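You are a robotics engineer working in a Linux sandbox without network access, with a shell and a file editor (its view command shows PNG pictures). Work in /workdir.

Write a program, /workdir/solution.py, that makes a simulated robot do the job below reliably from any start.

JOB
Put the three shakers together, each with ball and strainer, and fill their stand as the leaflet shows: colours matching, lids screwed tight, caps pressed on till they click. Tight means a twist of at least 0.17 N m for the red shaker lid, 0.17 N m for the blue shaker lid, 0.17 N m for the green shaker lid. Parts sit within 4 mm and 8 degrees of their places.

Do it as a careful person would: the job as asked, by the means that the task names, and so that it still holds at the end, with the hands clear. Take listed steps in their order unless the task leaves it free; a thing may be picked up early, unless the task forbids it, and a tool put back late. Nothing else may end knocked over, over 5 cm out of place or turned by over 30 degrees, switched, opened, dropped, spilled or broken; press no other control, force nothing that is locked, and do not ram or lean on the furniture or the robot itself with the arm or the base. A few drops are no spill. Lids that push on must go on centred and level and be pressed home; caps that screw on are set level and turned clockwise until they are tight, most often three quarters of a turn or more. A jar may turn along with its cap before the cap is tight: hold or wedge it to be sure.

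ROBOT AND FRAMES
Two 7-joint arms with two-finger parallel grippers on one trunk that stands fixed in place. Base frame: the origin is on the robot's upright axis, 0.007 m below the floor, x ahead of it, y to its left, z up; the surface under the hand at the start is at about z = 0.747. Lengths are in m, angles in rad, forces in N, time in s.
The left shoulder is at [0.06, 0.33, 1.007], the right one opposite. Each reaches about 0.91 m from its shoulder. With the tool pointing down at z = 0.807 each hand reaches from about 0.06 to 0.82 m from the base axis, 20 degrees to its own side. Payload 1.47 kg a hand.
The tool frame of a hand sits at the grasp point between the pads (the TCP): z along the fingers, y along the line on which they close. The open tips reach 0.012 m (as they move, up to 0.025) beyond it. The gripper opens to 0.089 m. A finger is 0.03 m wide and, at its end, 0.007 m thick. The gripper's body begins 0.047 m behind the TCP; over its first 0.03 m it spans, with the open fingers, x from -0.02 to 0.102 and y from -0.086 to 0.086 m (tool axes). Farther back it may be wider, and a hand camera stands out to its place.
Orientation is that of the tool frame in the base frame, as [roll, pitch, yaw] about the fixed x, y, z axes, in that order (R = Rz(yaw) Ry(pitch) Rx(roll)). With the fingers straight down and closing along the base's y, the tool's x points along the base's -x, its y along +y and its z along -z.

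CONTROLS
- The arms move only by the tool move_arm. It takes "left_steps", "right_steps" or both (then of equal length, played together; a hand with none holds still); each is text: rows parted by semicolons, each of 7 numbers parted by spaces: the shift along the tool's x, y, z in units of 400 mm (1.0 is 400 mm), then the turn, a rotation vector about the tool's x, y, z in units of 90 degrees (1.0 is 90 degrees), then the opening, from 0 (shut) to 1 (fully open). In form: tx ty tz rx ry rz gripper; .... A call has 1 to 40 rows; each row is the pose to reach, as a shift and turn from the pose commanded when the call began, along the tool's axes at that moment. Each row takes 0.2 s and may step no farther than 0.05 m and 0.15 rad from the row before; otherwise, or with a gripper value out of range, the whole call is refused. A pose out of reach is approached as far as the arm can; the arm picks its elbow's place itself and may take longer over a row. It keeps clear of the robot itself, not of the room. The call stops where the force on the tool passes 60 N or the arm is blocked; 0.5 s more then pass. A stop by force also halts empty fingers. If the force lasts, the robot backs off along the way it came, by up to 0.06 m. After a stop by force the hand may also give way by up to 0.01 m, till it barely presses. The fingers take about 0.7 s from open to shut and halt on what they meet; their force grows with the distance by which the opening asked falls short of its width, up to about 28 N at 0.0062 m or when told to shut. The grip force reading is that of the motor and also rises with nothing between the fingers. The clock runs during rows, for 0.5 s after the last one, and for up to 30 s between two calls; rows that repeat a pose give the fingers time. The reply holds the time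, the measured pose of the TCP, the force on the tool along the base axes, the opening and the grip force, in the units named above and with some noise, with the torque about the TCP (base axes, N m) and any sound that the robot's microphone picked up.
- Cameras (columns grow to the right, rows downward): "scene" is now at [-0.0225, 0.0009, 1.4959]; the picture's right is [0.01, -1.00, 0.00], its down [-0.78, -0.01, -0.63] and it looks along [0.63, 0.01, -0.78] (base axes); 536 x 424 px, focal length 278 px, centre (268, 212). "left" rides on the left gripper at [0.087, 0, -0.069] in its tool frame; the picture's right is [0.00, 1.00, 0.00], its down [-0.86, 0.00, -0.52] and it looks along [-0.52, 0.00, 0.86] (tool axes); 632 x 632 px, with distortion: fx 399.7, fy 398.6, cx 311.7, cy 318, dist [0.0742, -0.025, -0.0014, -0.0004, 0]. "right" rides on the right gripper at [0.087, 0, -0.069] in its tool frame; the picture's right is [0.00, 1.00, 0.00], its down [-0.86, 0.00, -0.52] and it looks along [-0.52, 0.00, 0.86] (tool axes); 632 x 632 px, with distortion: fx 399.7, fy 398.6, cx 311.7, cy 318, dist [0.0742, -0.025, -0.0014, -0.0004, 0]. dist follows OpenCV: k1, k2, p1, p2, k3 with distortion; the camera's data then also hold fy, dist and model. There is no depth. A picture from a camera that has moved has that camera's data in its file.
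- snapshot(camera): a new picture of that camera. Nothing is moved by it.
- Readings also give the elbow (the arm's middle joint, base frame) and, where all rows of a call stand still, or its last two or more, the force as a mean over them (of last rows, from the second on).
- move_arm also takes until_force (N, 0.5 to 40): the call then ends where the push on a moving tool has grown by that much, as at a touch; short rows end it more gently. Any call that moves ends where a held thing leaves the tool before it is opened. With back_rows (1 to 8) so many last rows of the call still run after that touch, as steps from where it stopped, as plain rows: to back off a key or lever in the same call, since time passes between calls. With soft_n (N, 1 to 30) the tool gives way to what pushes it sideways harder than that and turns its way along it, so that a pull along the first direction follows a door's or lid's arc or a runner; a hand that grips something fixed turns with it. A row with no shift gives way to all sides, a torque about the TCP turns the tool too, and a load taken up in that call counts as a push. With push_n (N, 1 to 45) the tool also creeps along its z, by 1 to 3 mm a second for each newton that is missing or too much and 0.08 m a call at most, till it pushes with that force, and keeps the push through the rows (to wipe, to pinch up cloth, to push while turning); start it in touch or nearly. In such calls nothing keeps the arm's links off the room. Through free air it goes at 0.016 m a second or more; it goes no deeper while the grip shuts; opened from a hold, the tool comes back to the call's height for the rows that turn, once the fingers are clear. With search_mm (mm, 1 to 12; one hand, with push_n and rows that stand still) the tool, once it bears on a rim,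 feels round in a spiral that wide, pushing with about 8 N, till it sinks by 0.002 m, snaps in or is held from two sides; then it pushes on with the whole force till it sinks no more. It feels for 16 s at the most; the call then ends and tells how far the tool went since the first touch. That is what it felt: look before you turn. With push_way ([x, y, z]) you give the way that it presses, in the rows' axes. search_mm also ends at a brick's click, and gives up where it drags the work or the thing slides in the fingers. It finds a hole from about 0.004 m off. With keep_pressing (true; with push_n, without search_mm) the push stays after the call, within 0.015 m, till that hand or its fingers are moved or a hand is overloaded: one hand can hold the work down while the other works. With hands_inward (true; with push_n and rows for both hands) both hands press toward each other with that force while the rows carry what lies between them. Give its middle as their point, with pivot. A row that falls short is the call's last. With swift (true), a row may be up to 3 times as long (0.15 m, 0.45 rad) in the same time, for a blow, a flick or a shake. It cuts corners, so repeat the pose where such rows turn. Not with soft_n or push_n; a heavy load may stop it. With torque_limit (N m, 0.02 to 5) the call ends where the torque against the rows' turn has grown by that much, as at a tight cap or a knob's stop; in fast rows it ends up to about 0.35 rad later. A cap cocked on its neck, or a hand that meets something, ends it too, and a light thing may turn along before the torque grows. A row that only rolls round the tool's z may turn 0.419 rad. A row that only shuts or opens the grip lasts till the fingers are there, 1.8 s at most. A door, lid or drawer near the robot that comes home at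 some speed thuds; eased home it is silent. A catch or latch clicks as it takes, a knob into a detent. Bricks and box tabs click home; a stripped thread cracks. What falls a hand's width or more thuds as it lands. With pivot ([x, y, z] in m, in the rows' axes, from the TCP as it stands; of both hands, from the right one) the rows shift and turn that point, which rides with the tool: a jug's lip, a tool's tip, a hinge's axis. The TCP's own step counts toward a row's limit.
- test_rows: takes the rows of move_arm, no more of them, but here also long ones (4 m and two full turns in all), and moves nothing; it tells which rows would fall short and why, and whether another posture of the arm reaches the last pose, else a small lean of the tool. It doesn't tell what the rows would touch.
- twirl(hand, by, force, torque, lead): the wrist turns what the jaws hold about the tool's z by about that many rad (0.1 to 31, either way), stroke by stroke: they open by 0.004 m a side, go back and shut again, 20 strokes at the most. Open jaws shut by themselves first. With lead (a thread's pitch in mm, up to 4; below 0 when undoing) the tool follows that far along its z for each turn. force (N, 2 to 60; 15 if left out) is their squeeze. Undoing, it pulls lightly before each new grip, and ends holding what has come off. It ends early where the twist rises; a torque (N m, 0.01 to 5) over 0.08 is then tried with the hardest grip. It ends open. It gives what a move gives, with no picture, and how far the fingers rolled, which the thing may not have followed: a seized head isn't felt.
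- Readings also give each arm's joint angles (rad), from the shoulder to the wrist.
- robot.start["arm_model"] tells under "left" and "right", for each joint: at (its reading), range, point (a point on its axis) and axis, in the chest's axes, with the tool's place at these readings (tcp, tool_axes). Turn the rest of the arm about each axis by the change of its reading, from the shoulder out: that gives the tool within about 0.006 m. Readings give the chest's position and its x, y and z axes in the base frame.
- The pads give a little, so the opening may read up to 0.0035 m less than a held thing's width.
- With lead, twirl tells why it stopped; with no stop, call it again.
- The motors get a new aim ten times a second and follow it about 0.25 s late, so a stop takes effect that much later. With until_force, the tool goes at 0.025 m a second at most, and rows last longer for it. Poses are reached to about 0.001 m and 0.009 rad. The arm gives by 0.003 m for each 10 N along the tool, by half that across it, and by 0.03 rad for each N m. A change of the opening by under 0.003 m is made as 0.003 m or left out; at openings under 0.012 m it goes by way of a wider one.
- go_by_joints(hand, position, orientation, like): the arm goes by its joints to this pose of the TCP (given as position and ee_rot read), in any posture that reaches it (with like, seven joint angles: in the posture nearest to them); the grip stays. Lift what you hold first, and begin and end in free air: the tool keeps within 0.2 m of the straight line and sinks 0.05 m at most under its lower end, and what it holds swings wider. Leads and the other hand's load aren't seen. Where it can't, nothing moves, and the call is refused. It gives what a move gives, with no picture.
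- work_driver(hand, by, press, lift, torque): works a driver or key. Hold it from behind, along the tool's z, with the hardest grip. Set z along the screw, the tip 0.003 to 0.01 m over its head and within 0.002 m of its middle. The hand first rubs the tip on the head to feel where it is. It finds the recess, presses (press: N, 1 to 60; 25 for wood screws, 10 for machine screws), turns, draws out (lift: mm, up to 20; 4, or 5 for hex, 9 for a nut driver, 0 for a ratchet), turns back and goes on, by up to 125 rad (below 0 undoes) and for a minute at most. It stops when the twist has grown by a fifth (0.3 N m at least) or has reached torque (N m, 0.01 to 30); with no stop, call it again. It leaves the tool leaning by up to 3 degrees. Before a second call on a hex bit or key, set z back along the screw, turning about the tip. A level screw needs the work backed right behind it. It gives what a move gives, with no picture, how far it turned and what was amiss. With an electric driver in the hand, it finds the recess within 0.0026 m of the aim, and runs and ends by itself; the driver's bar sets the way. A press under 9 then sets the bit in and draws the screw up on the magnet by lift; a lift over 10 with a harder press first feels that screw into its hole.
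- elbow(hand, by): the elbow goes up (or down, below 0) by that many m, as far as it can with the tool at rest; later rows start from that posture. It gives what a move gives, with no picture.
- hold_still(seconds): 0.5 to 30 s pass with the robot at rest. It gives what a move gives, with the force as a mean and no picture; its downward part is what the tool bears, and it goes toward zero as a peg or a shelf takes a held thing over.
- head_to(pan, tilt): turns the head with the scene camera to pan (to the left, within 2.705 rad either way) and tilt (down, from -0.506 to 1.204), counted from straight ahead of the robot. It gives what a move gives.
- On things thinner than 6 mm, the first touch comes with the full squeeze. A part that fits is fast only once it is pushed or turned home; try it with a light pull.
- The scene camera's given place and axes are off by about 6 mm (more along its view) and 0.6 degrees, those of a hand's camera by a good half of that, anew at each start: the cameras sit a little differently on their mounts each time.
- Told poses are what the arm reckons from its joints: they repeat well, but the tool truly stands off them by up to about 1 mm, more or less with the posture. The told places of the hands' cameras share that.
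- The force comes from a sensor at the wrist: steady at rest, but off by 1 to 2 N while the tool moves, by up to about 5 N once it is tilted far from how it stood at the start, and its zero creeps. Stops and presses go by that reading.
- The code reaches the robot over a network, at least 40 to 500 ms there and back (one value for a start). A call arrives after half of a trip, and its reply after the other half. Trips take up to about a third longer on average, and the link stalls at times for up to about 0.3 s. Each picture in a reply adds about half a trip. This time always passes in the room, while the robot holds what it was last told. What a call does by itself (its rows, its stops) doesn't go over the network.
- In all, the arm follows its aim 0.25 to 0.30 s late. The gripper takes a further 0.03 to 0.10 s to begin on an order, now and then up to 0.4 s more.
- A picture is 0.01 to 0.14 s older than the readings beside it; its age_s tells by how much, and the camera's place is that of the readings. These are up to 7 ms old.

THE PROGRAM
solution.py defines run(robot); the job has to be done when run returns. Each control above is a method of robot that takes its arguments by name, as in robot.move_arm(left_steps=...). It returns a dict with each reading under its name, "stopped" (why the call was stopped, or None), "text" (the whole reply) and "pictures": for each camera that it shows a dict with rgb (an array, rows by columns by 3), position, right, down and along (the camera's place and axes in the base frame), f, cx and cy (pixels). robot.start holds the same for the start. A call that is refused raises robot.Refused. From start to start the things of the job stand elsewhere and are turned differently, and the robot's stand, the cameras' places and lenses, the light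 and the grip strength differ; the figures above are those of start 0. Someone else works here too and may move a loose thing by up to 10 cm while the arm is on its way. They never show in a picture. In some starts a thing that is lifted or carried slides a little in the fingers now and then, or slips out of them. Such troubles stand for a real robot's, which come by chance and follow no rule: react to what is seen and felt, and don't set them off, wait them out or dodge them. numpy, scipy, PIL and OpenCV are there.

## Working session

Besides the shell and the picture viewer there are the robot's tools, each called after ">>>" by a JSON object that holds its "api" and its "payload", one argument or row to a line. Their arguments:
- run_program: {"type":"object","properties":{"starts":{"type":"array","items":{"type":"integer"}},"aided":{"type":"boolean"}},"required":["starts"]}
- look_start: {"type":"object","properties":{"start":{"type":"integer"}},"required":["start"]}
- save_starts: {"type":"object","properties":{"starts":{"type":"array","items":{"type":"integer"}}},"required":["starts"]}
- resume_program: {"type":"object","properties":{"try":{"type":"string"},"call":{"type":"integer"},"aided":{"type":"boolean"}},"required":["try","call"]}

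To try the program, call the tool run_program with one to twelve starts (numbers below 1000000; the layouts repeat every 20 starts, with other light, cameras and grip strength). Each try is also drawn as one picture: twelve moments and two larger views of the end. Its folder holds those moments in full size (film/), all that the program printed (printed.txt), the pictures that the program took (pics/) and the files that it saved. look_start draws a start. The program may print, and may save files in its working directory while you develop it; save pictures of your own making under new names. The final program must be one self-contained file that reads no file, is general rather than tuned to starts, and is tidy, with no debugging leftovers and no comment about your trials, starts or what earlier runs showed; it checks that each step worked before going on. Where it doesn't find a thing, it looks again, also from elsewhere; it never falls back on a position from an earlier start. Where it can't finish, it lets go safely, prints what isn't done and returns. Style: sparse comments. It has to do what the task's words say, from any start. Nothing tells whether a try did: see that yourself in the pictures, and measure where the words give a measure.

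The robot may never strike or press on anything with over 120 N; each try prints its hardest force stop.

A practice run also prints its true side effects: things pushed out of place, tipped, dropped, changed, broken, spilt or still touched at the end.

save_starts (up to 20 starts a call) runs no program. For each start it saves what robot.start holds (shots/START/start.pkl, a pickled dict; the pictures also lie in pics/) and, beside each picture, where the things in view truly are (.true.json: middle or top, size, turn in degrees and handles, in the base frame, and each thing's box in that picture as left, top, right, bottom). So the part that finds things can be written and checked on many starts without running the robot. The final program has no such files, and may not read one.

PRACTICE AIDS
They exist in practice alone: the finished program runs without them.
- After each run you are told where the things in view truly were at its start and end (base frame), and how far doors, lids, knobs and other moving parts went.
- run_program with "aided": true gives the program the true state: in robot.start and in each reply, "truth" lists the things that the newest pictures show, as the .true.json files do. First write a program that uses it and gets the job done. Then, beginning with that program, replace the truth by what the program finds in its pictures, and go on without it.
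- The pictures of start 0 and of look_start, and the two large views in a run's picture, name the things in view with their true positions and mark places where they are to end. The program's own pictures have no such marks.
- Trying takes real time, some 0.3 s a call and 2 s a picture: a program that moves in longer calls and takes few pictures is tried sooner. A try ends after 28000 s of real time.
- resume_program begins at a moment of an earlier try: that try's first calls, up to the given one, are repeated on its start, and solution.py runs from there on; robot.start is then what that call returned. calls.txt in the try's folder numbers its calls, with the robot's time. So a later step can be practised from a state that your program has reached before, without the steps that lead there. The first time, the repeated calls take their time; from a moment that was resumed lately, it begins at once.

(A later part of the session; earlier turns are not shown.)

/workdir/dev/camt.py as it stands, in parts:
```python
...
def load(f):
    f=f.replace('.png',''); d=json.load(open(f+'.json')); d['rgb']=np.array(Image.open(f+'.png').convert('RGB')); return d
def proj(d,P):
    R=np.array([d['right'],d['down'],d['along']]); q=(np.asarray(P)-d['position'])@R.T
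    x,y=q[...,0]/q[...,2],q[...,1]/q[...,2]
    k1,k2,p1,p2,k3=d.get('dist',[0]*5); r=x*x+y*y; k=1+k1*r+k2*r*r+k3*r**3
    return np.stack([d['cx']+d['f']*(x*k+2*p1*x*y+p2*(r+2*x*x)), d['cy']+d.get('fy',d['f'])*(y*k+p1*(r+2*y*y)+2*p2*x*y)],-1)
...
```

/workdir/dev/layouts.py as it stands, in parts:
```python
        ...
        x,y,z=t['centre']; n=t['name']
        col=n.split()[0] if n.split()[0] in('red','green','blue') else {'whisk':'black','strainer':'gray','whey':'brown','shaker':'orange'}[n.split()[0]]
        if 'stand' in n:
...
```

View /workdir/dev/m.png

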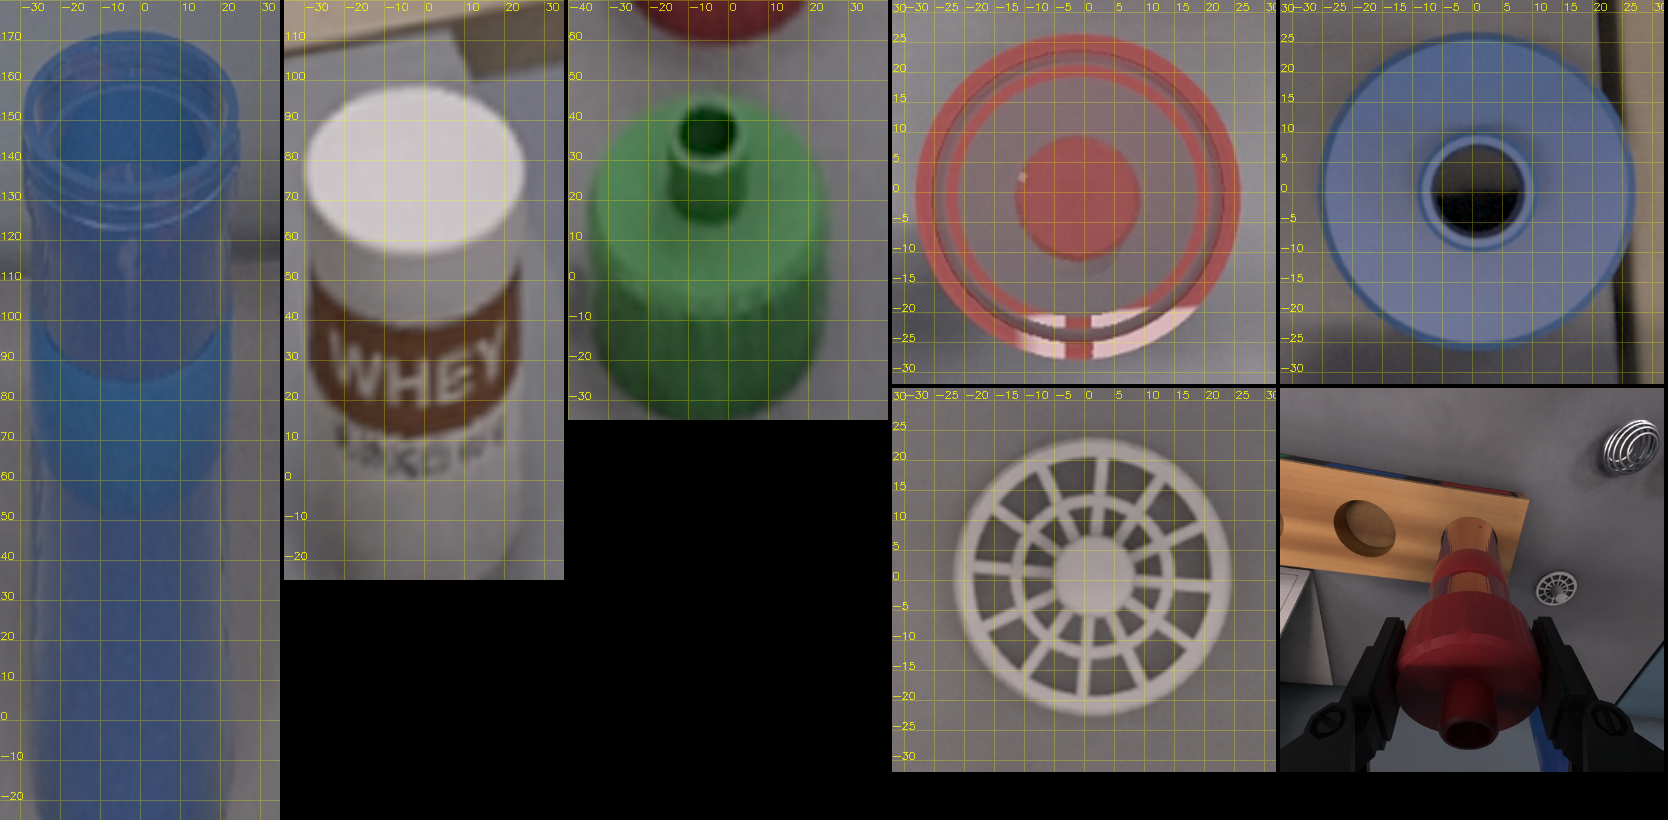

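```bash
cd /workdir; mkdir -p src; cat > src/a_model.py <<'E'
"""Puts the three shakers together and fills their stand, in the order of the leaflet."""
from dataclasses import dataclass, field, replace

import cv2
import numpy as np
from scipy.spatial.transform import Rotation

UP = np.array([0.0, 0.0, 1.0])
COLOURS = ("red", "blue", "green")
SIDES = {"left": 1, "right": -1}
OPEN = 0.0887
CAMERA = np.array([0.087, 0.0, -0.069])

# Round parts are stacks of drums (radius, bottom, top); rings are edges (radius, height) on top,
# with a negative radius where the material lies outside.
DRUMS = {
    "cup": ((0.0238, 0.0, 0.141), (0.026, 0.141, 0.155)),
    "ball": ((0.0172, 0.0, 0.0344),),
    "strainer": ((0.0225, 0.0, 0.003), (0.006, 0.003, 0.021)),
    "lid": ((0.0298, 0.0, 0.028), (0.0095, 0.028, 0.042)),
    "cap": ((0.0134, 0.0, 0.018),),
    "tub": ((0.026, 0.0, 0.068), (0.027, 0.068, 0.084)),
    "shaker": ((0.0238, 0.0, 0.142), (0.0298, 0.142, 0.170), (0.0095, 0.170, 0.184)),
    "capped shaker": ((0.0238, 0.0, 0.142), (0.0298, 0.142, 0.170), (0.0134, 0.170, 0.188)),
}
RINGS = {
    "cup": ((-0.0234, 0.155),),
    "strainer": ((-0.0197, 0.003),),
    "lid": ((-0.0078, 0.042),),
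    "shaker": ((-0.0078, 0.184),),
    "tub": ((0.027, 0.084),),
}
BOXES = {"stand": (0.178, 0.045, 0.032), "leaflet": (0.2, 0.16, 0.002)}
LEAFLET_LEAN = 0.96
HOLES = {"red": (-0.135, 0.0253), "blue": (-0.045, 0.0253), "green": (0.045, 0.0253), "white": (0.135, 0.0273)}
HOLE_FLOOR = 0.008


class Trouble(Exception):
    """A step went wrong; it may be tried again."""


def unit(v):
    return v / np.maximum(np.linalg.norm(v, axis=-1, keepdims=True), 1e-12)


def turn(rotvec):
    return cv2.Rodrigues(np.asarray(rotvec, float))[0]


def gap(a, b):
    return float(np.hypot(a[0] - b[0], a[1] - b[1]))


def circle(radius, z, start=0.0, end=2 * np.pi, n=49):
    a = np.linspace(start, end, n)
    return np.stack([abs(radius) * np.cos(a), radius * np.sin(a), np.full(n, z)], -1)


def corners(xs, ys, zs):
    return np.array([(x, y, z) for x in xs for y in ys for z in zs])


def tip_length(width):
    """How far the finger tips stand beyond the TCP at this opening."""
    return np.sqrt(0.055 ** 2 - (width / 2 - 0.0089) ** 2) - 0.030


@dataclass(eq=False)
class Thing:
    kind: str
    colour: str
    foot: np.ndarray
    axes: np.ndarray = field(default_factory=lambda: np.eye(3))

    def __str__(self):
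        return f"{self.colour} {self.kind}" if self.colour in COLOURS else self.kind

    @property
    def height(self):
        return BOXES[self.kind][2] if self.kind in BOXES else DRUMS[self.kind][-1][2]

    @property
    def radius(self):
        return np.hypot(*BOXES[self.kind][:2]) if self.kind in BOXES else max(d[0] for d in DRUMS[self.kind])

    @property
    def lean(self):
        return np.arccos(np.clip(self.axes[2, 2], -1, 1))

    @property
    def middle(self):
        return self.at(self.height / 2)

    def at(self, height):
        return self.foot + height * self.axes[:, 2]

    def world(self, points):
        return points @ self.axes.T + self.foot

    def local(self, points):
        return (points - self.foot) @ self.axes

    def moved(self, step):
        """The thing shifted by step[:3] and turned about its middle by step[3:]."""
        axes = turn(step[3:]) @ self.axes
        return replace(self, foot=self.middle + step[:3] - axes[:, 2] * self.height / 2, axes=axes)

    def distance(self, points):
        q = self.local(points)
        if self.kind in BOXES:
            a, b, h = BOXES[self.kind]
            parts = [np.abs(q - UP * h / 2) - (a, b, h / 2)]
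        elif self.kind == "ball":
            return np.linalg.norm(points - self.middle, axis=-1) - self.radius
        else:
            out = np.hypot(q[..., 0], q[..., 1])
            parts = [np.stack([out - r, np.abs(q[..., 2] - (z0 + z1) / 2) - (z1 - z0) / 2], -1)
                     for r, z0, z1 in DRUMS[self.kind]]
        return np.min([np.linalg.norm(np.maximum(d, 0), axis=-1) + np.minimum(d.max(-1), 0) for d in parts], axis=0)

    def hides(self, points, eye, margin):
        """Which of the points lie behind this thing, seen from the eye."""
        hidden = np.zeros(len(points), bool)
        q = self.local(points)
        if self.kind == "stand":
            return (self.distance(points) < -0.001) if margin > 0 else hidden
        way = self.local(eye) - q
        rise = np.where(np.abs(way[:, 2]) < 1e-9, 1e-9, way[:, 2])
        nearest = -(q[:, :2] * way[:, :2]).sum(1) / ((way[:, :2] ** 2).sum(1) + 1e-12)
        for r, z0, z1 in DRUMS.get(self.kind, ()):
            t0, t1 = np.clip(np.sort([(z0 - margin - q[:, 2]) / rise, (z1 + margin - q[:, 2]) / rise], axis=0), 0, 1)
            closest = q[:, :2] + np.clip(nearest, t0, t1)[:, None] * way[:, :2]
            hidden |= (t1 > t0) & (np.linalg.norm(closest, axis=1) < r + margin)
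        return hidden

    def outline(self, eye):
        """Lines (points in the thing's frame, ink) that run anticlockwise round the ink."""
        eye = self.local(eye)
        if self.kind in BOXES:
            a, b, h = BOXES[self.kind]
            ends = [(a, b, h), (-a, b, h), (-a, -b, h), (a, -b, h)]
            lines = [(np.linspace(ends[i - 1], ends[i], 30), self.colour) for i in range(4)]
            if self.kind == "leaflet":
                return lines
            shows = (eye[0] < a, eye[1] < b, eye[0] > -a, eye[1] > -b)
            rims = [(circle(-r, h) + (x, 0, 0), "white") for x, r in HOLES.values()]
            return [line for line, shown in zip(lines, shows) if shown] + rims
        if self.kind == "ball":
            way = eye - UP * self.radius
            sine = self.radius / np.linalg.norm(way)
            across = unit(np.cross(way, (0.6, 0.8, 0.0)))
            frame = np.array([across, np.cross(unit(way), across), unit(way)])
            return [(circle(self.radius * np.sqrt(1 - sine ** 2), self.radius * sine) @ frame + UP * self.radius, "wire")]
        facing, away = np.arctan2(eye[1], eye[0]), np.hypot(eye[0], eye[1])
        lines = [circle(r, z) for r, z in RINGS.get(self.kind, ()) if eye[2] > z + 0.01]
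        drums = DRUMS[self.kind]
        for i, (r, z0, z1) in enumerate(drums):
            if r < self.radius / 2 or (self.kind == "tub" and lines):
                continue
            half = np.arccos(min(1.0, r / max(away, 1e-9)))
            near, far = (facing - half, facing + half), (facing + half, facing + 2 * np.pi - half)
            top = circle(r, z1, *(far if eye[2] > z1 else near[::-1]), n=33)
            bottom = circle(r, z0, *(far[::-1] if eye[2] < z0 else near), n=21)
            if i + 1 == len(drums) or drums[i + 1][0] < r:
                lines.append(top)
            if half > 0.3:
                n = 3 + int((z1 - z0) / 0.008)
                lines += [np.linspace(top[-1], bottom[0], n), np.linspace(bottom[-1], top[0], n)]
                lines += [bottom] if i == 0 else []
        return [(line, self.colour) for line in lines]


E
cat > src/b_vision.py <<'E'
class Camera:
    """What has been learnt about a camera: its shift and turn on the mount, and its colour cast."""

    def __init__(self):
        self.mount = np.zeros(6)
        self.gains = np.ones(3, np.float32)


class View:
    def __init__(self, picture, camera, tool=None, width=OPEN):
        self.picture, self.camera, self.tool, self.width = picture, camera, tool, width
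        self.told_axes = Rotation.from_matrix(np.array([picture[k] for k in ("right", "down", "along")]).T).as_matrix()
        self.told_eye = np.array(picture["position"], float)
        self.inks = {}
        self.clear = self.finger_mask()

    @property
    def eye(self):
        return self.told_eye + self.told_axes @ self.camera.mount[:3]

    def project(self, points, nudge=0.0):
        pic, mount = self.picture, self.camera.mount + nudge
        q = ((points - self.told_eye) @ self.told_axes - mount[:3]) @ turn(mount[3:])
        depth = np.maximum(q[..., 2], np.hypot(q[..., 0], q[..., 1]) / 1.7)
        x, y = q[..., 0] / depth, q[..., 1] / depth
        k1, k2, p1, p2, k3 = pic.get("dist", (0, 0, 0, 0, 0))
        rr = x * x + y * y
        edge = np.minimum(rr, 1.5)
        k = 1 + edge * (k1 + edge * (k2 + edge * k3))
        u = pic["cx"] + pic["f"] * (x * k + 2 * p1 * x * y + p2 * (rr + 2 * x * x))
        v = pic["cy"] + pic.get("fy", pic["f"]) * (y * k + p1 * (rr + 2 * y * y) + 2 * p2 * x * y)
        return np.stack([u, v], -1)

    def finger_mask(self):
        mask = np.ones(self.picture["rgb"].shape[:2], np.uint8)
        if self.tool is not None:
            place, axes = self.tool
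            y, z = self.width / 2, tip_length(self.width)
            pad = corners((-0.0155, 0.0155), (y, y + 0.008), (z, z - 0.05))
            back = corners((-0.0155, 0.0155), (y, y + 0.014), (z - 0.014, z - 0.05))
            link = np.vstack([corners((-0.013, 0.013), (y, y + 0.02), (z - 0.041, z - 0.07)),
                              corners((-0.013, 0.013), (y + 0.047,), (z - 0.065, z - 0.09))])
            for side in (1, -1):
                for block in (pad, back, link):
                    hull = cv2.convexHull(self.project(block * (1, side, 1) @ axes.T + place).astype(np.int32))
                    cv2.fillConvexPoly(mask, hull, 0)
        margin = 7 if self.camera.mount.any() or self.tool is None else 31
        return cv2.erode(mask, np.ones((margin, margin), np.uint8)).astype(np.float32)

    def ink(self, name):
        """A picture that is high on things of the named colour."""
        if name not in self.inks:
            r, g, b = cv2.split(cv2.GaussianBlur(self.picture["rgb"].astype(np.float32), (0, 0), 0.8) * self.camera.gains)
            formulas = {"red": lambda: np.minimum(r - 2 * g + b, r - np.maximum(g, b)),
                        "green": lambda: g - np.maximum(r, b),
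                        "blue": lambda: b - np.maximum(r, g),
                        "wood": lambda: np.minimum(r - b, 3 * np.minimum(g - b, r - g)),
                        "white": lambda: (r + g + b) / 3}
            self.inks[name] = np.maximum(formulas[name](), 0)
        return self.inks[name]

    def pixel_size(self, point):
        return np.linalg.norm(point - self.eye) / self.picture["f"]


def sample(image, pixels):
    pixels = pixels.astype(np.float32).reshape(len(pixels), -1, 2)
    return cv2.remap(image, pixels[..., 0], pixels[..., 1], cv2.INTER_LINEAR)


def disc(radius):
    size = 2 * int(round(radius)) + 1
    return cv2.getStructuringElement(cv2.MORPH_ELLIPSE, (size, size))


class Plan:
    """A view drawn onto a level plane, as if seen from straight above."""

    def __init__(self, view, z, centre, half, step=0.001):
        self.view, self.z, self.step = view, z, step
        self.origin = np.array(centre[:2]) - half
        grid = np.mgrid[:int(2 * half / step), :int(2 * half / step)].T * step + self.origin
        self.pixels = view.project(np.dstack([grid, np.full(grid.shape[:2], z)]))
        self.clear = sample(view.clear, self.pixels) > 0.99
        self.light = self.ink("white")

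    def ink(self, name):
        return sample(self.view.ink(name), self.pixels)

    def share(self, name):
        return self.ink(name) / (self.light + 6) * self.clear

    def point(self, cell):
        return np.array([*(self.origin + np.array(cell) * self.step), self.z])

    def shadow(self, thing):
        """The cells that the thing covers."""
        mask, eye = np.zeros(self.clear.shape, np.uint8), self.view.eye
        for r, z0, z1 in DRUMS[thing.kind]:
            way = thing.world(np.vstack([circle(r, z0, n=25), circle(r, z1, n=25)])) - eye
            cells = (eye[:2] + way[:, :2] * (self.z - eye[2]) / np.minimum(way[:, 2:], -0.01) - self.origin) / self.step
            cv2.fillConvexPoly(mask, cv2.convexHull(np.round(cells).astype(np.int32)), 1)
        return (mask > 0) & self.clear

    def ring_match(self, radii):
        """How well each cell does as the centre of rings that are bright inside (outside, if negative)."""
        log = np.log(self.light + 8)
        slope = np.dstack([cv2.Sobel(log, -1, 1, 0), cv2.Sobel(log, -1, 0, 1)]) / 8
        slope *= (cv2.erode(self.clear.astype(np.uint8), disc(2)) / (np.linalg.norm(slope, axis=2) + 0.025))[..., None]
        n = int(max(np.abs(radii)) / self.step) + 3
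        way = np.mgrid[-n:n + 1, -n:n + 1].T
        bands = sum(np.sign(r) * np.exp(-(np.linalg.norm(way, axis=2) - abs(r) / self.step) ** 2) for r in radii)
        kernel = -unit(way) * (bands / np.abs(bands).sum())[..., None]
        return sum(cv2.filter2D(slope[..., i], -1, kernel[..., i]) for i in (0, 1))

    def peaks(self, score, least, apart=0.015):
        best = cv2.dilate(score, np.ones((2 * int(apart / self.step) + 1,) * 2, np.uint8))
        return [(float(score[r, c]), self.point((c, r))) for r, c in np.argwhere((score >= best) & (score > least))]


def spot_coloured(plan, colour, kinds):
    """Things of one colour, told apart by how their silhouettes cover the coloured patches."""
    mask = cv2.morphologyEx((plan.share(colour) > 0.17).astype(np.uint8), cv2.MORPH_OPEN, disc(2))
    found = []
    for contour in cv2.findContours(mask, cv2.RETR_EXTERNAL, cv2.CHAIN_APPROX_SIMPLE)[0]:
        if cv2.contourArea(contour) * plan.step ** 2 < 3e-4:
            continue
        patch = cv2.drawContours(np.zeros_like(mask), [contour], -1, 1, -1) > 0
        centre = plan.point(np.argwhere(patch).mean(0)[::-1])
        tried = []
        for kind in kinds:
            thing = Thing(kind, colour, centre)
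            scale = 1 - thing.height / 2 / (plan.view.eye[2] - plan.z)
            thing.foot = centre + (1 - scale) * (plan.view.eye - centre) * (1, 1, 0)
            for _ in range(4):
                shadow = plan.shadow(thing)
                if not 0.4 < shadow.sum() / patch.sum() < 2.5:
                    break
                tried.append(((shadow & patch).sum() / (shadow | patch).sum(), thing))
                thing = replace(thing, foot=thing.foot + scale * (centre - plan.point(np.argwhere(shadow).mean(0)[::-1])))
        score, thing = max(tried, key=lambda t: t[0], default=(0, None))
        if score > 0.7:
            found.append((score, thing))
    return found


def spot_balls(plan):
    log = np.log(plan.light + 10)
    smooth = cv2.medianBlur(np.clip(plan.light, 0, 255).astype(np.uint8), 9).astype(np.float32)
    busy = np.minimum(np.abs(log - np.log(smooth + 10)) / 0.1, 1)
    busy = np.where(cv2.erode(plan.clear.astype(np.uint8), disc(1)), busy, 0.3).astype(np.float32)
    out = np.linalg.norm(np.mgrid[-26:27, -26:27], axis=0) * plan.step
    inside, around = out < 0.0172, (out > 0.0175) & (out < 0.025)
    score = cv2.filter2D(busy, -1, inside / inside.sum() - around / around.sum())
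    tinted = cv2.blur(sum(plan.share(name) for name in COLOURS + ("wood",)), (25, 25))
    return [(s, Thing("ball", "wire", p - UP * 0.0172)) for s, p in plan.peaks(score * (tinted < 0.16), 0.24)]


def spot(view, kind, floor, centre, half, colours=COLOURS):
    """Likely upright things of one kind that stand at the height floor, as (score, thing)."""
    if kind == "ball":
        return spot_balls(Plan(view, floor + 0.0172, centre, half))
    if kind in ("strainer", "tub"):
        z, radii, least = (0.003, (0.0225, -0.0195, 0.0135, -0.011), 0.3) if kind == "strainer" else (0.084, (0.027,), 0.42)
        plan = Plan(view, floor + z, centre, half)
        return [(s, Thing(kind, "white", p - UP * z)) for s, p in plan.peaks(plan.ring_match(radii), least)]
    plan = Plan(view, floor, centre, half + 0.1, 0.0015)
    kinds = ("cap", "lid", "shaker" if "shaker" in kind else "cup")
    return [hit for colour in colours for hit in spot_coloured(plan, colour, kinds)]


@dataclass
class Edges:
    """Points of a thing's outline, with the edge that the picture shows near each."""
    view: View
    points: np.ndarray
    normals: np.ndarray
    targets: np.ndarray
    looked: int

    def errors(self, thing, nudge=0.0):
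        return ((self.view.project(thing.world(self.points), nudge) - self.targets) * self.normals).sum(1)


def find_edges(view, thing, reach, others=()):
    reach = max(2.5, reach / view.pixel_size(thing.middle))
    offsets = np.arange(-np.ceil(reach) - 1.5, np.ceil(reach) + 1.6, 0.5)
    eye, parts, looked = view.eye, [], 0
    for line, ink in thing.outline(eye):
        points = (line[1:] + line[:-1]) / 2
        world = thing.world(points)
        pixels = view.project(world)
        normals = unit(np.diff(view.project(thing.world(line)), axis=0))[:, ::-1] * (-1, 1)
        strips = pixels[:, None] + offsets[:, None] * normals[:, None]
        shown = sample(view.clear, strips).min(1) > 0.99
        if shown.any():
            shown &= ~thing.hides(world, eye, -0.0005)
            for other in others:
                shown &= ~other.hides(world, eye, 0.002)
        profile = sample(view.ink(ink), strips)
        fall = profile[:, :-2] - profile[:, 2:]
        before, here, after = fall[:, :-2], fall[:, 1:-1], fall[:, 2:]
        merit = here * (here >= before) * (here > after) * np.exp(-0.7 * (offsets[2:-2] / reach) ** 2)
        at = np.arange(len(points)), merit.argmax(1)
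        shift = offsets[2:-2][at[1]] + 0.25 * (after[at] - before[at]) / np.maximum(2 * here[at] - before[at] - after[at], 1e-6)
        good = shown & (merit[at] > 0.6 + 0.012 * sample(view.ink("white"), pixels)[:, 0])
        parts.append((points[good], normals[good], (pixels + shift[:, None] * normals)[good]))
        looked += shown.sum()
    return Edges(view, *map(np.concatenate, zip(*parts)), looked)


def slopes(function):
    """Derivatives of a function of a small shift and turn."""
    here = function(np.zeros(6))
    return np.stack([(function(step) - here) / 1e-5 for step in np.eye(6) * 1e-5], -1)


def robust_step(jacobian, errors, drift, spread):
    """The step that cancels the errors (pixels), held back by the expected spread of each unknown."""
    step, stiffness = np.zeros(len(spread)), 1 / np.maximum(spread, 1e-7) ** 2
    for scale in (4.0, 2.0, 1.0, 0.6, 0.6):
        weighted = jacobian.T / (1 + ((errors + jacobian @ step) / scale) ** 2)
        step = -np.linalg.solve(weighted @ jacobian + np.diag(stiffness), weighted @ errors + stiffness * drift)
    return step


def fit(views, thing, spread, reach=0.005, others=()):
    """Snaps a thing's outline onto the pictures. Gives the thing and the share of the outline that was found."""
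    drift = np.zeros(6)
    for share in (1, 0.7, 0.4, 0.2, 0.1):
        found = [find_edges(view, thing, reach * share, others) for view in views]

        def errors(step):
            return np.concatenate([edges.errors(thing.moved(step)) for edges in found])

        step = robust_step(slopes(errors), errors(np.zeros(6)), drift, np.array(spread, float))
        thing, drift = thing.moved(step), drift + step
    close = sum((np.abs(e.errors(thing)) < max(1.2, 0.0006 / e.view.pixel_size(thing.middle))).sum() for e in found)
    return thing, close / max(sum(edges.looked for edges in found), 30)


def calibrate(views, things):
    """Adjusts the cameras' mounts, the table's height and the things' places until all views agree."""
    cameras = list(dict.fromkeys(view.camera for view in views))
    marks = [thing for thing in things if thing.kind in ("stand", "lid", "cap", "strainer", "tub")]
    first = 6 * len(cameras)
    spread = np.array(([0.003] * 3 + [0.006] * 3) * len(cameras) + [0.02] * (3 * len(marks) + 1))
    for reach in (0.008, 0.006, 0.004, 0.003, 0.002, 0.001, 0.001):
        rows, errors = [], []
        for i, thing in enumerate(marks):
            near = [other for other in things if other is not thing and gap(other.foot, thing.foot) < 2 * other.height + thing.radius]
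            for view in views:
                edges = find_edges(view, thing, reach, near)
                if len(edges.points) < 20:
                    continue
                block, k = np.zeros((len(edges.points), len(spread))), 6 * cameras.index(view.camera)
                by_thing = slopes(lambda step: edges.errors(thing.moved(step)))
                block[:, k:k + 6] = slopes(lambda step: edges.errors(thing, step))
                block[:, first + 3 * i:first + 3 * i + 3] = by_thing[:, (0, 1, 5)] * (1, 1, thing.kind == "stand")
                block[:, -1] = by_thing[:, 2]
                rows.append(block)
                errors.append(edges.errors(thing))
        drift = np.concatenate([camera.mount for camera in cameras] + [np.zeros(len(spread) - first)])
        step = robust_step(np.vstack(rows), np.concatenate(errors), drift, spread)
        for k, camera in enumerate(cameras):
            camera.mount = camera.mount + step[6 * k:6 * k + 6]
        for thing, (x, y, yaw) in zip(marks, step[first:-1].reshape(-1, 3)):
            thing.foot, thing.axes = thing.foot + (x, y, 0), turn(UP * yaw) @ thing.axes
        for thing in things:
            thing.foot = thing.foot + UP * step[-1]
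    for view in views:
        view.clear = view.finger_mask()
    return np.median(np.abs(np.concatenate(errors)))


def balance_colours(views, floor):
    """Takes the table for grey."""
    for camera in {view.camera for view in views}:
        own, tones = [view for view in views if view.camera is camera], []
        for view in own:
            plan = Plan(view, floor, (0.56, 0.0), 0.16, 0.004)
            tones.append(sample(view.picture["rgb"], plan.pixels)[plan.clear] + 1.0)
        tones = np.vstack(tones)
        camera.gains = np.median(tones.mean(1, keepdims=True) / tones, axis=0).astype(np.float32)
        for view in own:
            view.inks.clear()


def spot_stand(views, floor):
    """The best match of the stand's rectangle to the wood colour in all views; its ends may be swapped."""
    plans = [Plan(view, floor + BOXES["stand"][2], (0.66, 0.0), 0.6, 0.003) for view in views]
    seen = sum(plan.clear for plan in plans)
    wood = sum(np.clip(plan.share("wood") / 0.3 - 0.5, 0, 1) for plan in plans) / np.maximum(seen, 1)
    way, best = np.mgrid[-68:69, -68:69].T * plans[0].step, (0, None)
    for yaw in np.radians(np.arange(0, 180, 2)):
        out = (np.abs(way @ turn(UP * yaw)[:2, :2]) - BOXES["stand"][:2]).max(2)
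        inside, around = (out < 0) & (out > -0.016), (out > 0) & (out < 0.016)
        score = cv2.filter2D(wood.astype(np.float32), -1, inside / inside.sum() - around / around.sum())
        _, top, _, cell = cv2.minMaxLoc(score)
        if top > best[0]:
            best = top, Thing("stand", "wood", plans[0].point(cell) - UP * BOXES["stand"][2], turn(UP * yaw))
    return best[1] if best[0] > 0.45 else None


E
cat > dev/vt.py <<'E'
import sys, glob, json, time
src=''.join(open(f).read() for f in sorted(glob.glob('/workdir/src/*.py')))
exec(compile(src,'solution_src','exec'))
from camt import load, hcat, vcat, save
KN={'shaker stand':('stand','wood'),'whisk ball':('ball','wire'),'strainer':('strainer','white'),'whey tub':('tub','white')}
def from_truth(t):
    n=t['name']
    if n in KN: k,c=KN[n]
    elif n.split()[0] in COLOURS and n.split()[-1] in DRUMS: c,k=n.split()[0],n.split()[-1]
    else: return None
    return Thing(k,c,np.array([*t['centre'][:2],t['foot_top_z'][0]]),turn(UP*np.radians(t['yaw'])) if k=='stand' else np.eye(3))
CAMR=np.array([[0,1,0],[-0.8555,0,-0.5178],[-0.5178,0,0.8555]]).T
def mkview(f,cams,width=OPEN):
    d=load(f); h='left' if 'left' in f else 'right'
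    R=np.array([d['right'],d['down'],d['along']]).T@CAMR.T
    v=View(d,cams[h],(np.array(d['position'])-R@CAMERA,R),width); v.name=f.split('/')[-1]; return v
def survey(s):
    l=json.load(open(f'/workdir/data/sv{s}/log.json')); T={}
    for k,v in l.items():
        if k=='err': continue
        for t in (v['things'] if isinstance(v,dict) else v): T[(t['name'],tuple(t['centre']))]=t
    truth=[x for x in map(from_truth,T.values()) if x]
    cams={h:Camera() for h in SIDES}
    fs=[f for f in sorted(glob.glob(f'/workdir/data/sv{s}/*.png')) if 'scene' not in f and '000_' not in f]
    if s==28: fs=[f for f in fs if 'left' in f]
    return [mkview(f,cams) for f in fs],truth,cams
def draw(v,things,scale=1,gain=1.3):
    im=(255*(v.picture['rgb']/255.)**(1/gain)).astype('u1').copy(); im[v.clear<0.5]=im[v.clear<0.5]//2+np.array([50,0,50],'u1')
    im=cv2.resize(im,None,fx=scale,fy=scale,interpolation=cv2.INTER_AREA if scale<1 else cv2.INTER_CUBIC)
    for t in things:
        for line,ink in t.outline(v.eye):
            cv2.polylines(im,[np.round(((v.project(t.world(line))+.5)*scale-.5)*8).astype('i4')],False,(255,255,0),1,cv2.LINE_AA,3)
    return im
E
cd dev; cat > t1.py <<'E'
from vt import *
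for s in map(int,sys.argv[1:]):
    t0=time.time(); views,truth,cams=survey(s); fl=0.74
    balance_colours(views,fl)
    st=spot_stand(views,fl); ts=[t for t in truth if t.kind=='stand'][0]
    out={}
    for v in views:
        for k in ('ball','strainer','tub','cup'):
            for sc,t in spot(v,k,fl,v.eye,0.36):
                m=[x for x in truth if x.kind==t.kind and x.colour==t.colour and gap(x.foot,t.foot)<0.02]
                out.setdefault((t.kind,bool(m)),[]).append((round(sc,2),id(m[0]) if m else 0))
    print(s,'T',ts.foot[2],'stand',np.round((st.foot-ts.foot)*1000),'%.0fs'%(time.time()-t0),[c.gains.round(2).tolist() for c in cams.values()][0][0])
    print('   ',' '.join('%s:%s/%.2f-%.2f F%d/%.2f'%(k,[sum(1 for _,i in out.get((k,True),[]) if i==id(x)) for x in truth if x.kind==k],min(out.get((k,True),[(0,0)]))[0],max(out.get((k,True),[(0,0)]))[0],len(out.get((k,False),[])),max(out.get((k,False),[(0,0)]))[0]) for k in ('ball','strainer','tub','cup','lid','cap')).replace(', ',''))
E
python3 t1.py 0 21 22 23 24 25 26 27 28 29
```

```text
0 T 0.747 stand [ 4. -1. -7.] 6s 0.9800000190734863
    ball:[765]/0.24-0.51 F44/0.64 strainer:[595]/0.36-0.73 F1/0.30 tub:[4]/0.80-0.84 F0/0.00 cup:[623]/0.82-0.95 F2/0.90 lid:[556]/0.76-0.98 F0/0.00 cap:[688]/0.93-0.98 F14/0.89
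21 T 0.747 stand [ 1.  2. -7.] 5s 1.0099999904632568
    ball:[116]/0.27-0.52 F31/0.48 strainer:[574]/0.36-0.76 F0/0.00 tub:[5]/0.56-0.89 F0/0.00 cup:[111]/0.94-0.96 F0/0.00 lid:[877]/0.88-0.99 F2/0.84 cap:[6107]/0.92-0.98 F6/0.82
22 T 0.748 stand [ 2. -2. -8.] 6s 1.1100000143051147
    ball:[523]/0.28-0.52 F44/0.53 strainer:[983]/0.38-0.76 F0/0.00 tub:[5]/0.69-0.82 F0/0.00 cup:[523]/0.85-0.96 F0/0.00 lid:[675]/0.88-0.98 F4/0.92 cap:[587]/0.80-0.97 F8/0.89
23 T 0.734 stand [1. 0. 6.] 5s 0.9599999785423279
    ball:[675]/0.28-0.55 F55/0.46 strainer:[887]/0.42-0.78 F0/0.00 tub:[8]/0.48-0.89 F0/0.00 cup:[114]/0.70-0.94 F1/0.79 lid:[468]/0.86-0.96 F3/0.88 cap:[75]/0.87-0.97 F12/0.93
24 T 0.746 stand [ 4.  8. -6.] 5s 1.0099999904632568
    ball:[342]/0.27-0.52 F36/0.47 strainer:[4107]/0.33-0.75 F0/0.00 tub:[5]/0.82-0.86 F1/0.42 cup:[550]/0.88-0.94 F0/0.00 lid:[668]/0.79-0.98 F1/0.81 cap:[76]/0.91-0.99 F17/0.95
25 T 0.744 stand [ 1. -2. -4.] 5s 0.9599999785423279
    ball:[566]/0.36-0.52 F61/0.58 strainer:[766]/0.42-0.79 F0/0.00 tub:[7]/0.52-0.89 F1/0.44 cup:[262]/0.85-0.94 F2/0.91 lid:[466]/0.83-0.98 F1/0.76 cap:[83]/0.93-0.98 F15/0.95
26 T 0.731 stand [-3.  2.  9.] 5s 0.9200000166893005
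    ball:[543]/0.30-0.53 F56/0.68 strainer:[568]/0.33-0.74 F0/0.00 tub:[6]/0.80-0.87 F1/0.52 cup:[552]/0.84-0.98 F2/0.86 lid:[575]/0.79-0.97 F3/0.85 cap:[86]/0.90-0.96 F21/0.92
27 T 0.742 stand [ 4.  2. -2.] 5s 1.0199999809265137
    ball:[565]/0.44-0.54 F42/0.55 strainer:[579]/0.36-0.74 F0/0.00 tub:[5]/0.55-0.86 F0/0.00 cup:[542]/0.79-0.96 F0/0.00 lid:[775]/0.75-0.98 F4/0.88 cap:[87]/0.83-0.99 F15/0.97
28 T 0.75 stand [  3.   9. -10.] 3s 0.9399999976158142
    ball:[454]/0.30-0.48 F14/0.39 strainer:[500]/0.50-0.72 F0/0.00 tub:[1]/0.53-0.53 F0/0.00 cup:[354]/0.79-0.94 F1/0.77 lid:[000]/0.00-0.00 F4/0.83 cap:[000]/0.00-0.00 F3/0.82
29 T 0.745 stand [ 2.  0. -5.] 6s 1.0299999713897705
    ball:[462]/0.35-0.60 F50/0.56 strainer:[736]/0.34-0.76 F0/0.00 tub:[7]/0.43-0.90 F0/0.00 cup:[453]/0.76-0.96 F0/0.00 lid:[656]/0.85-0.98 F4/0.93 cap:[654]/0.89-0.98 F11/0.90
```

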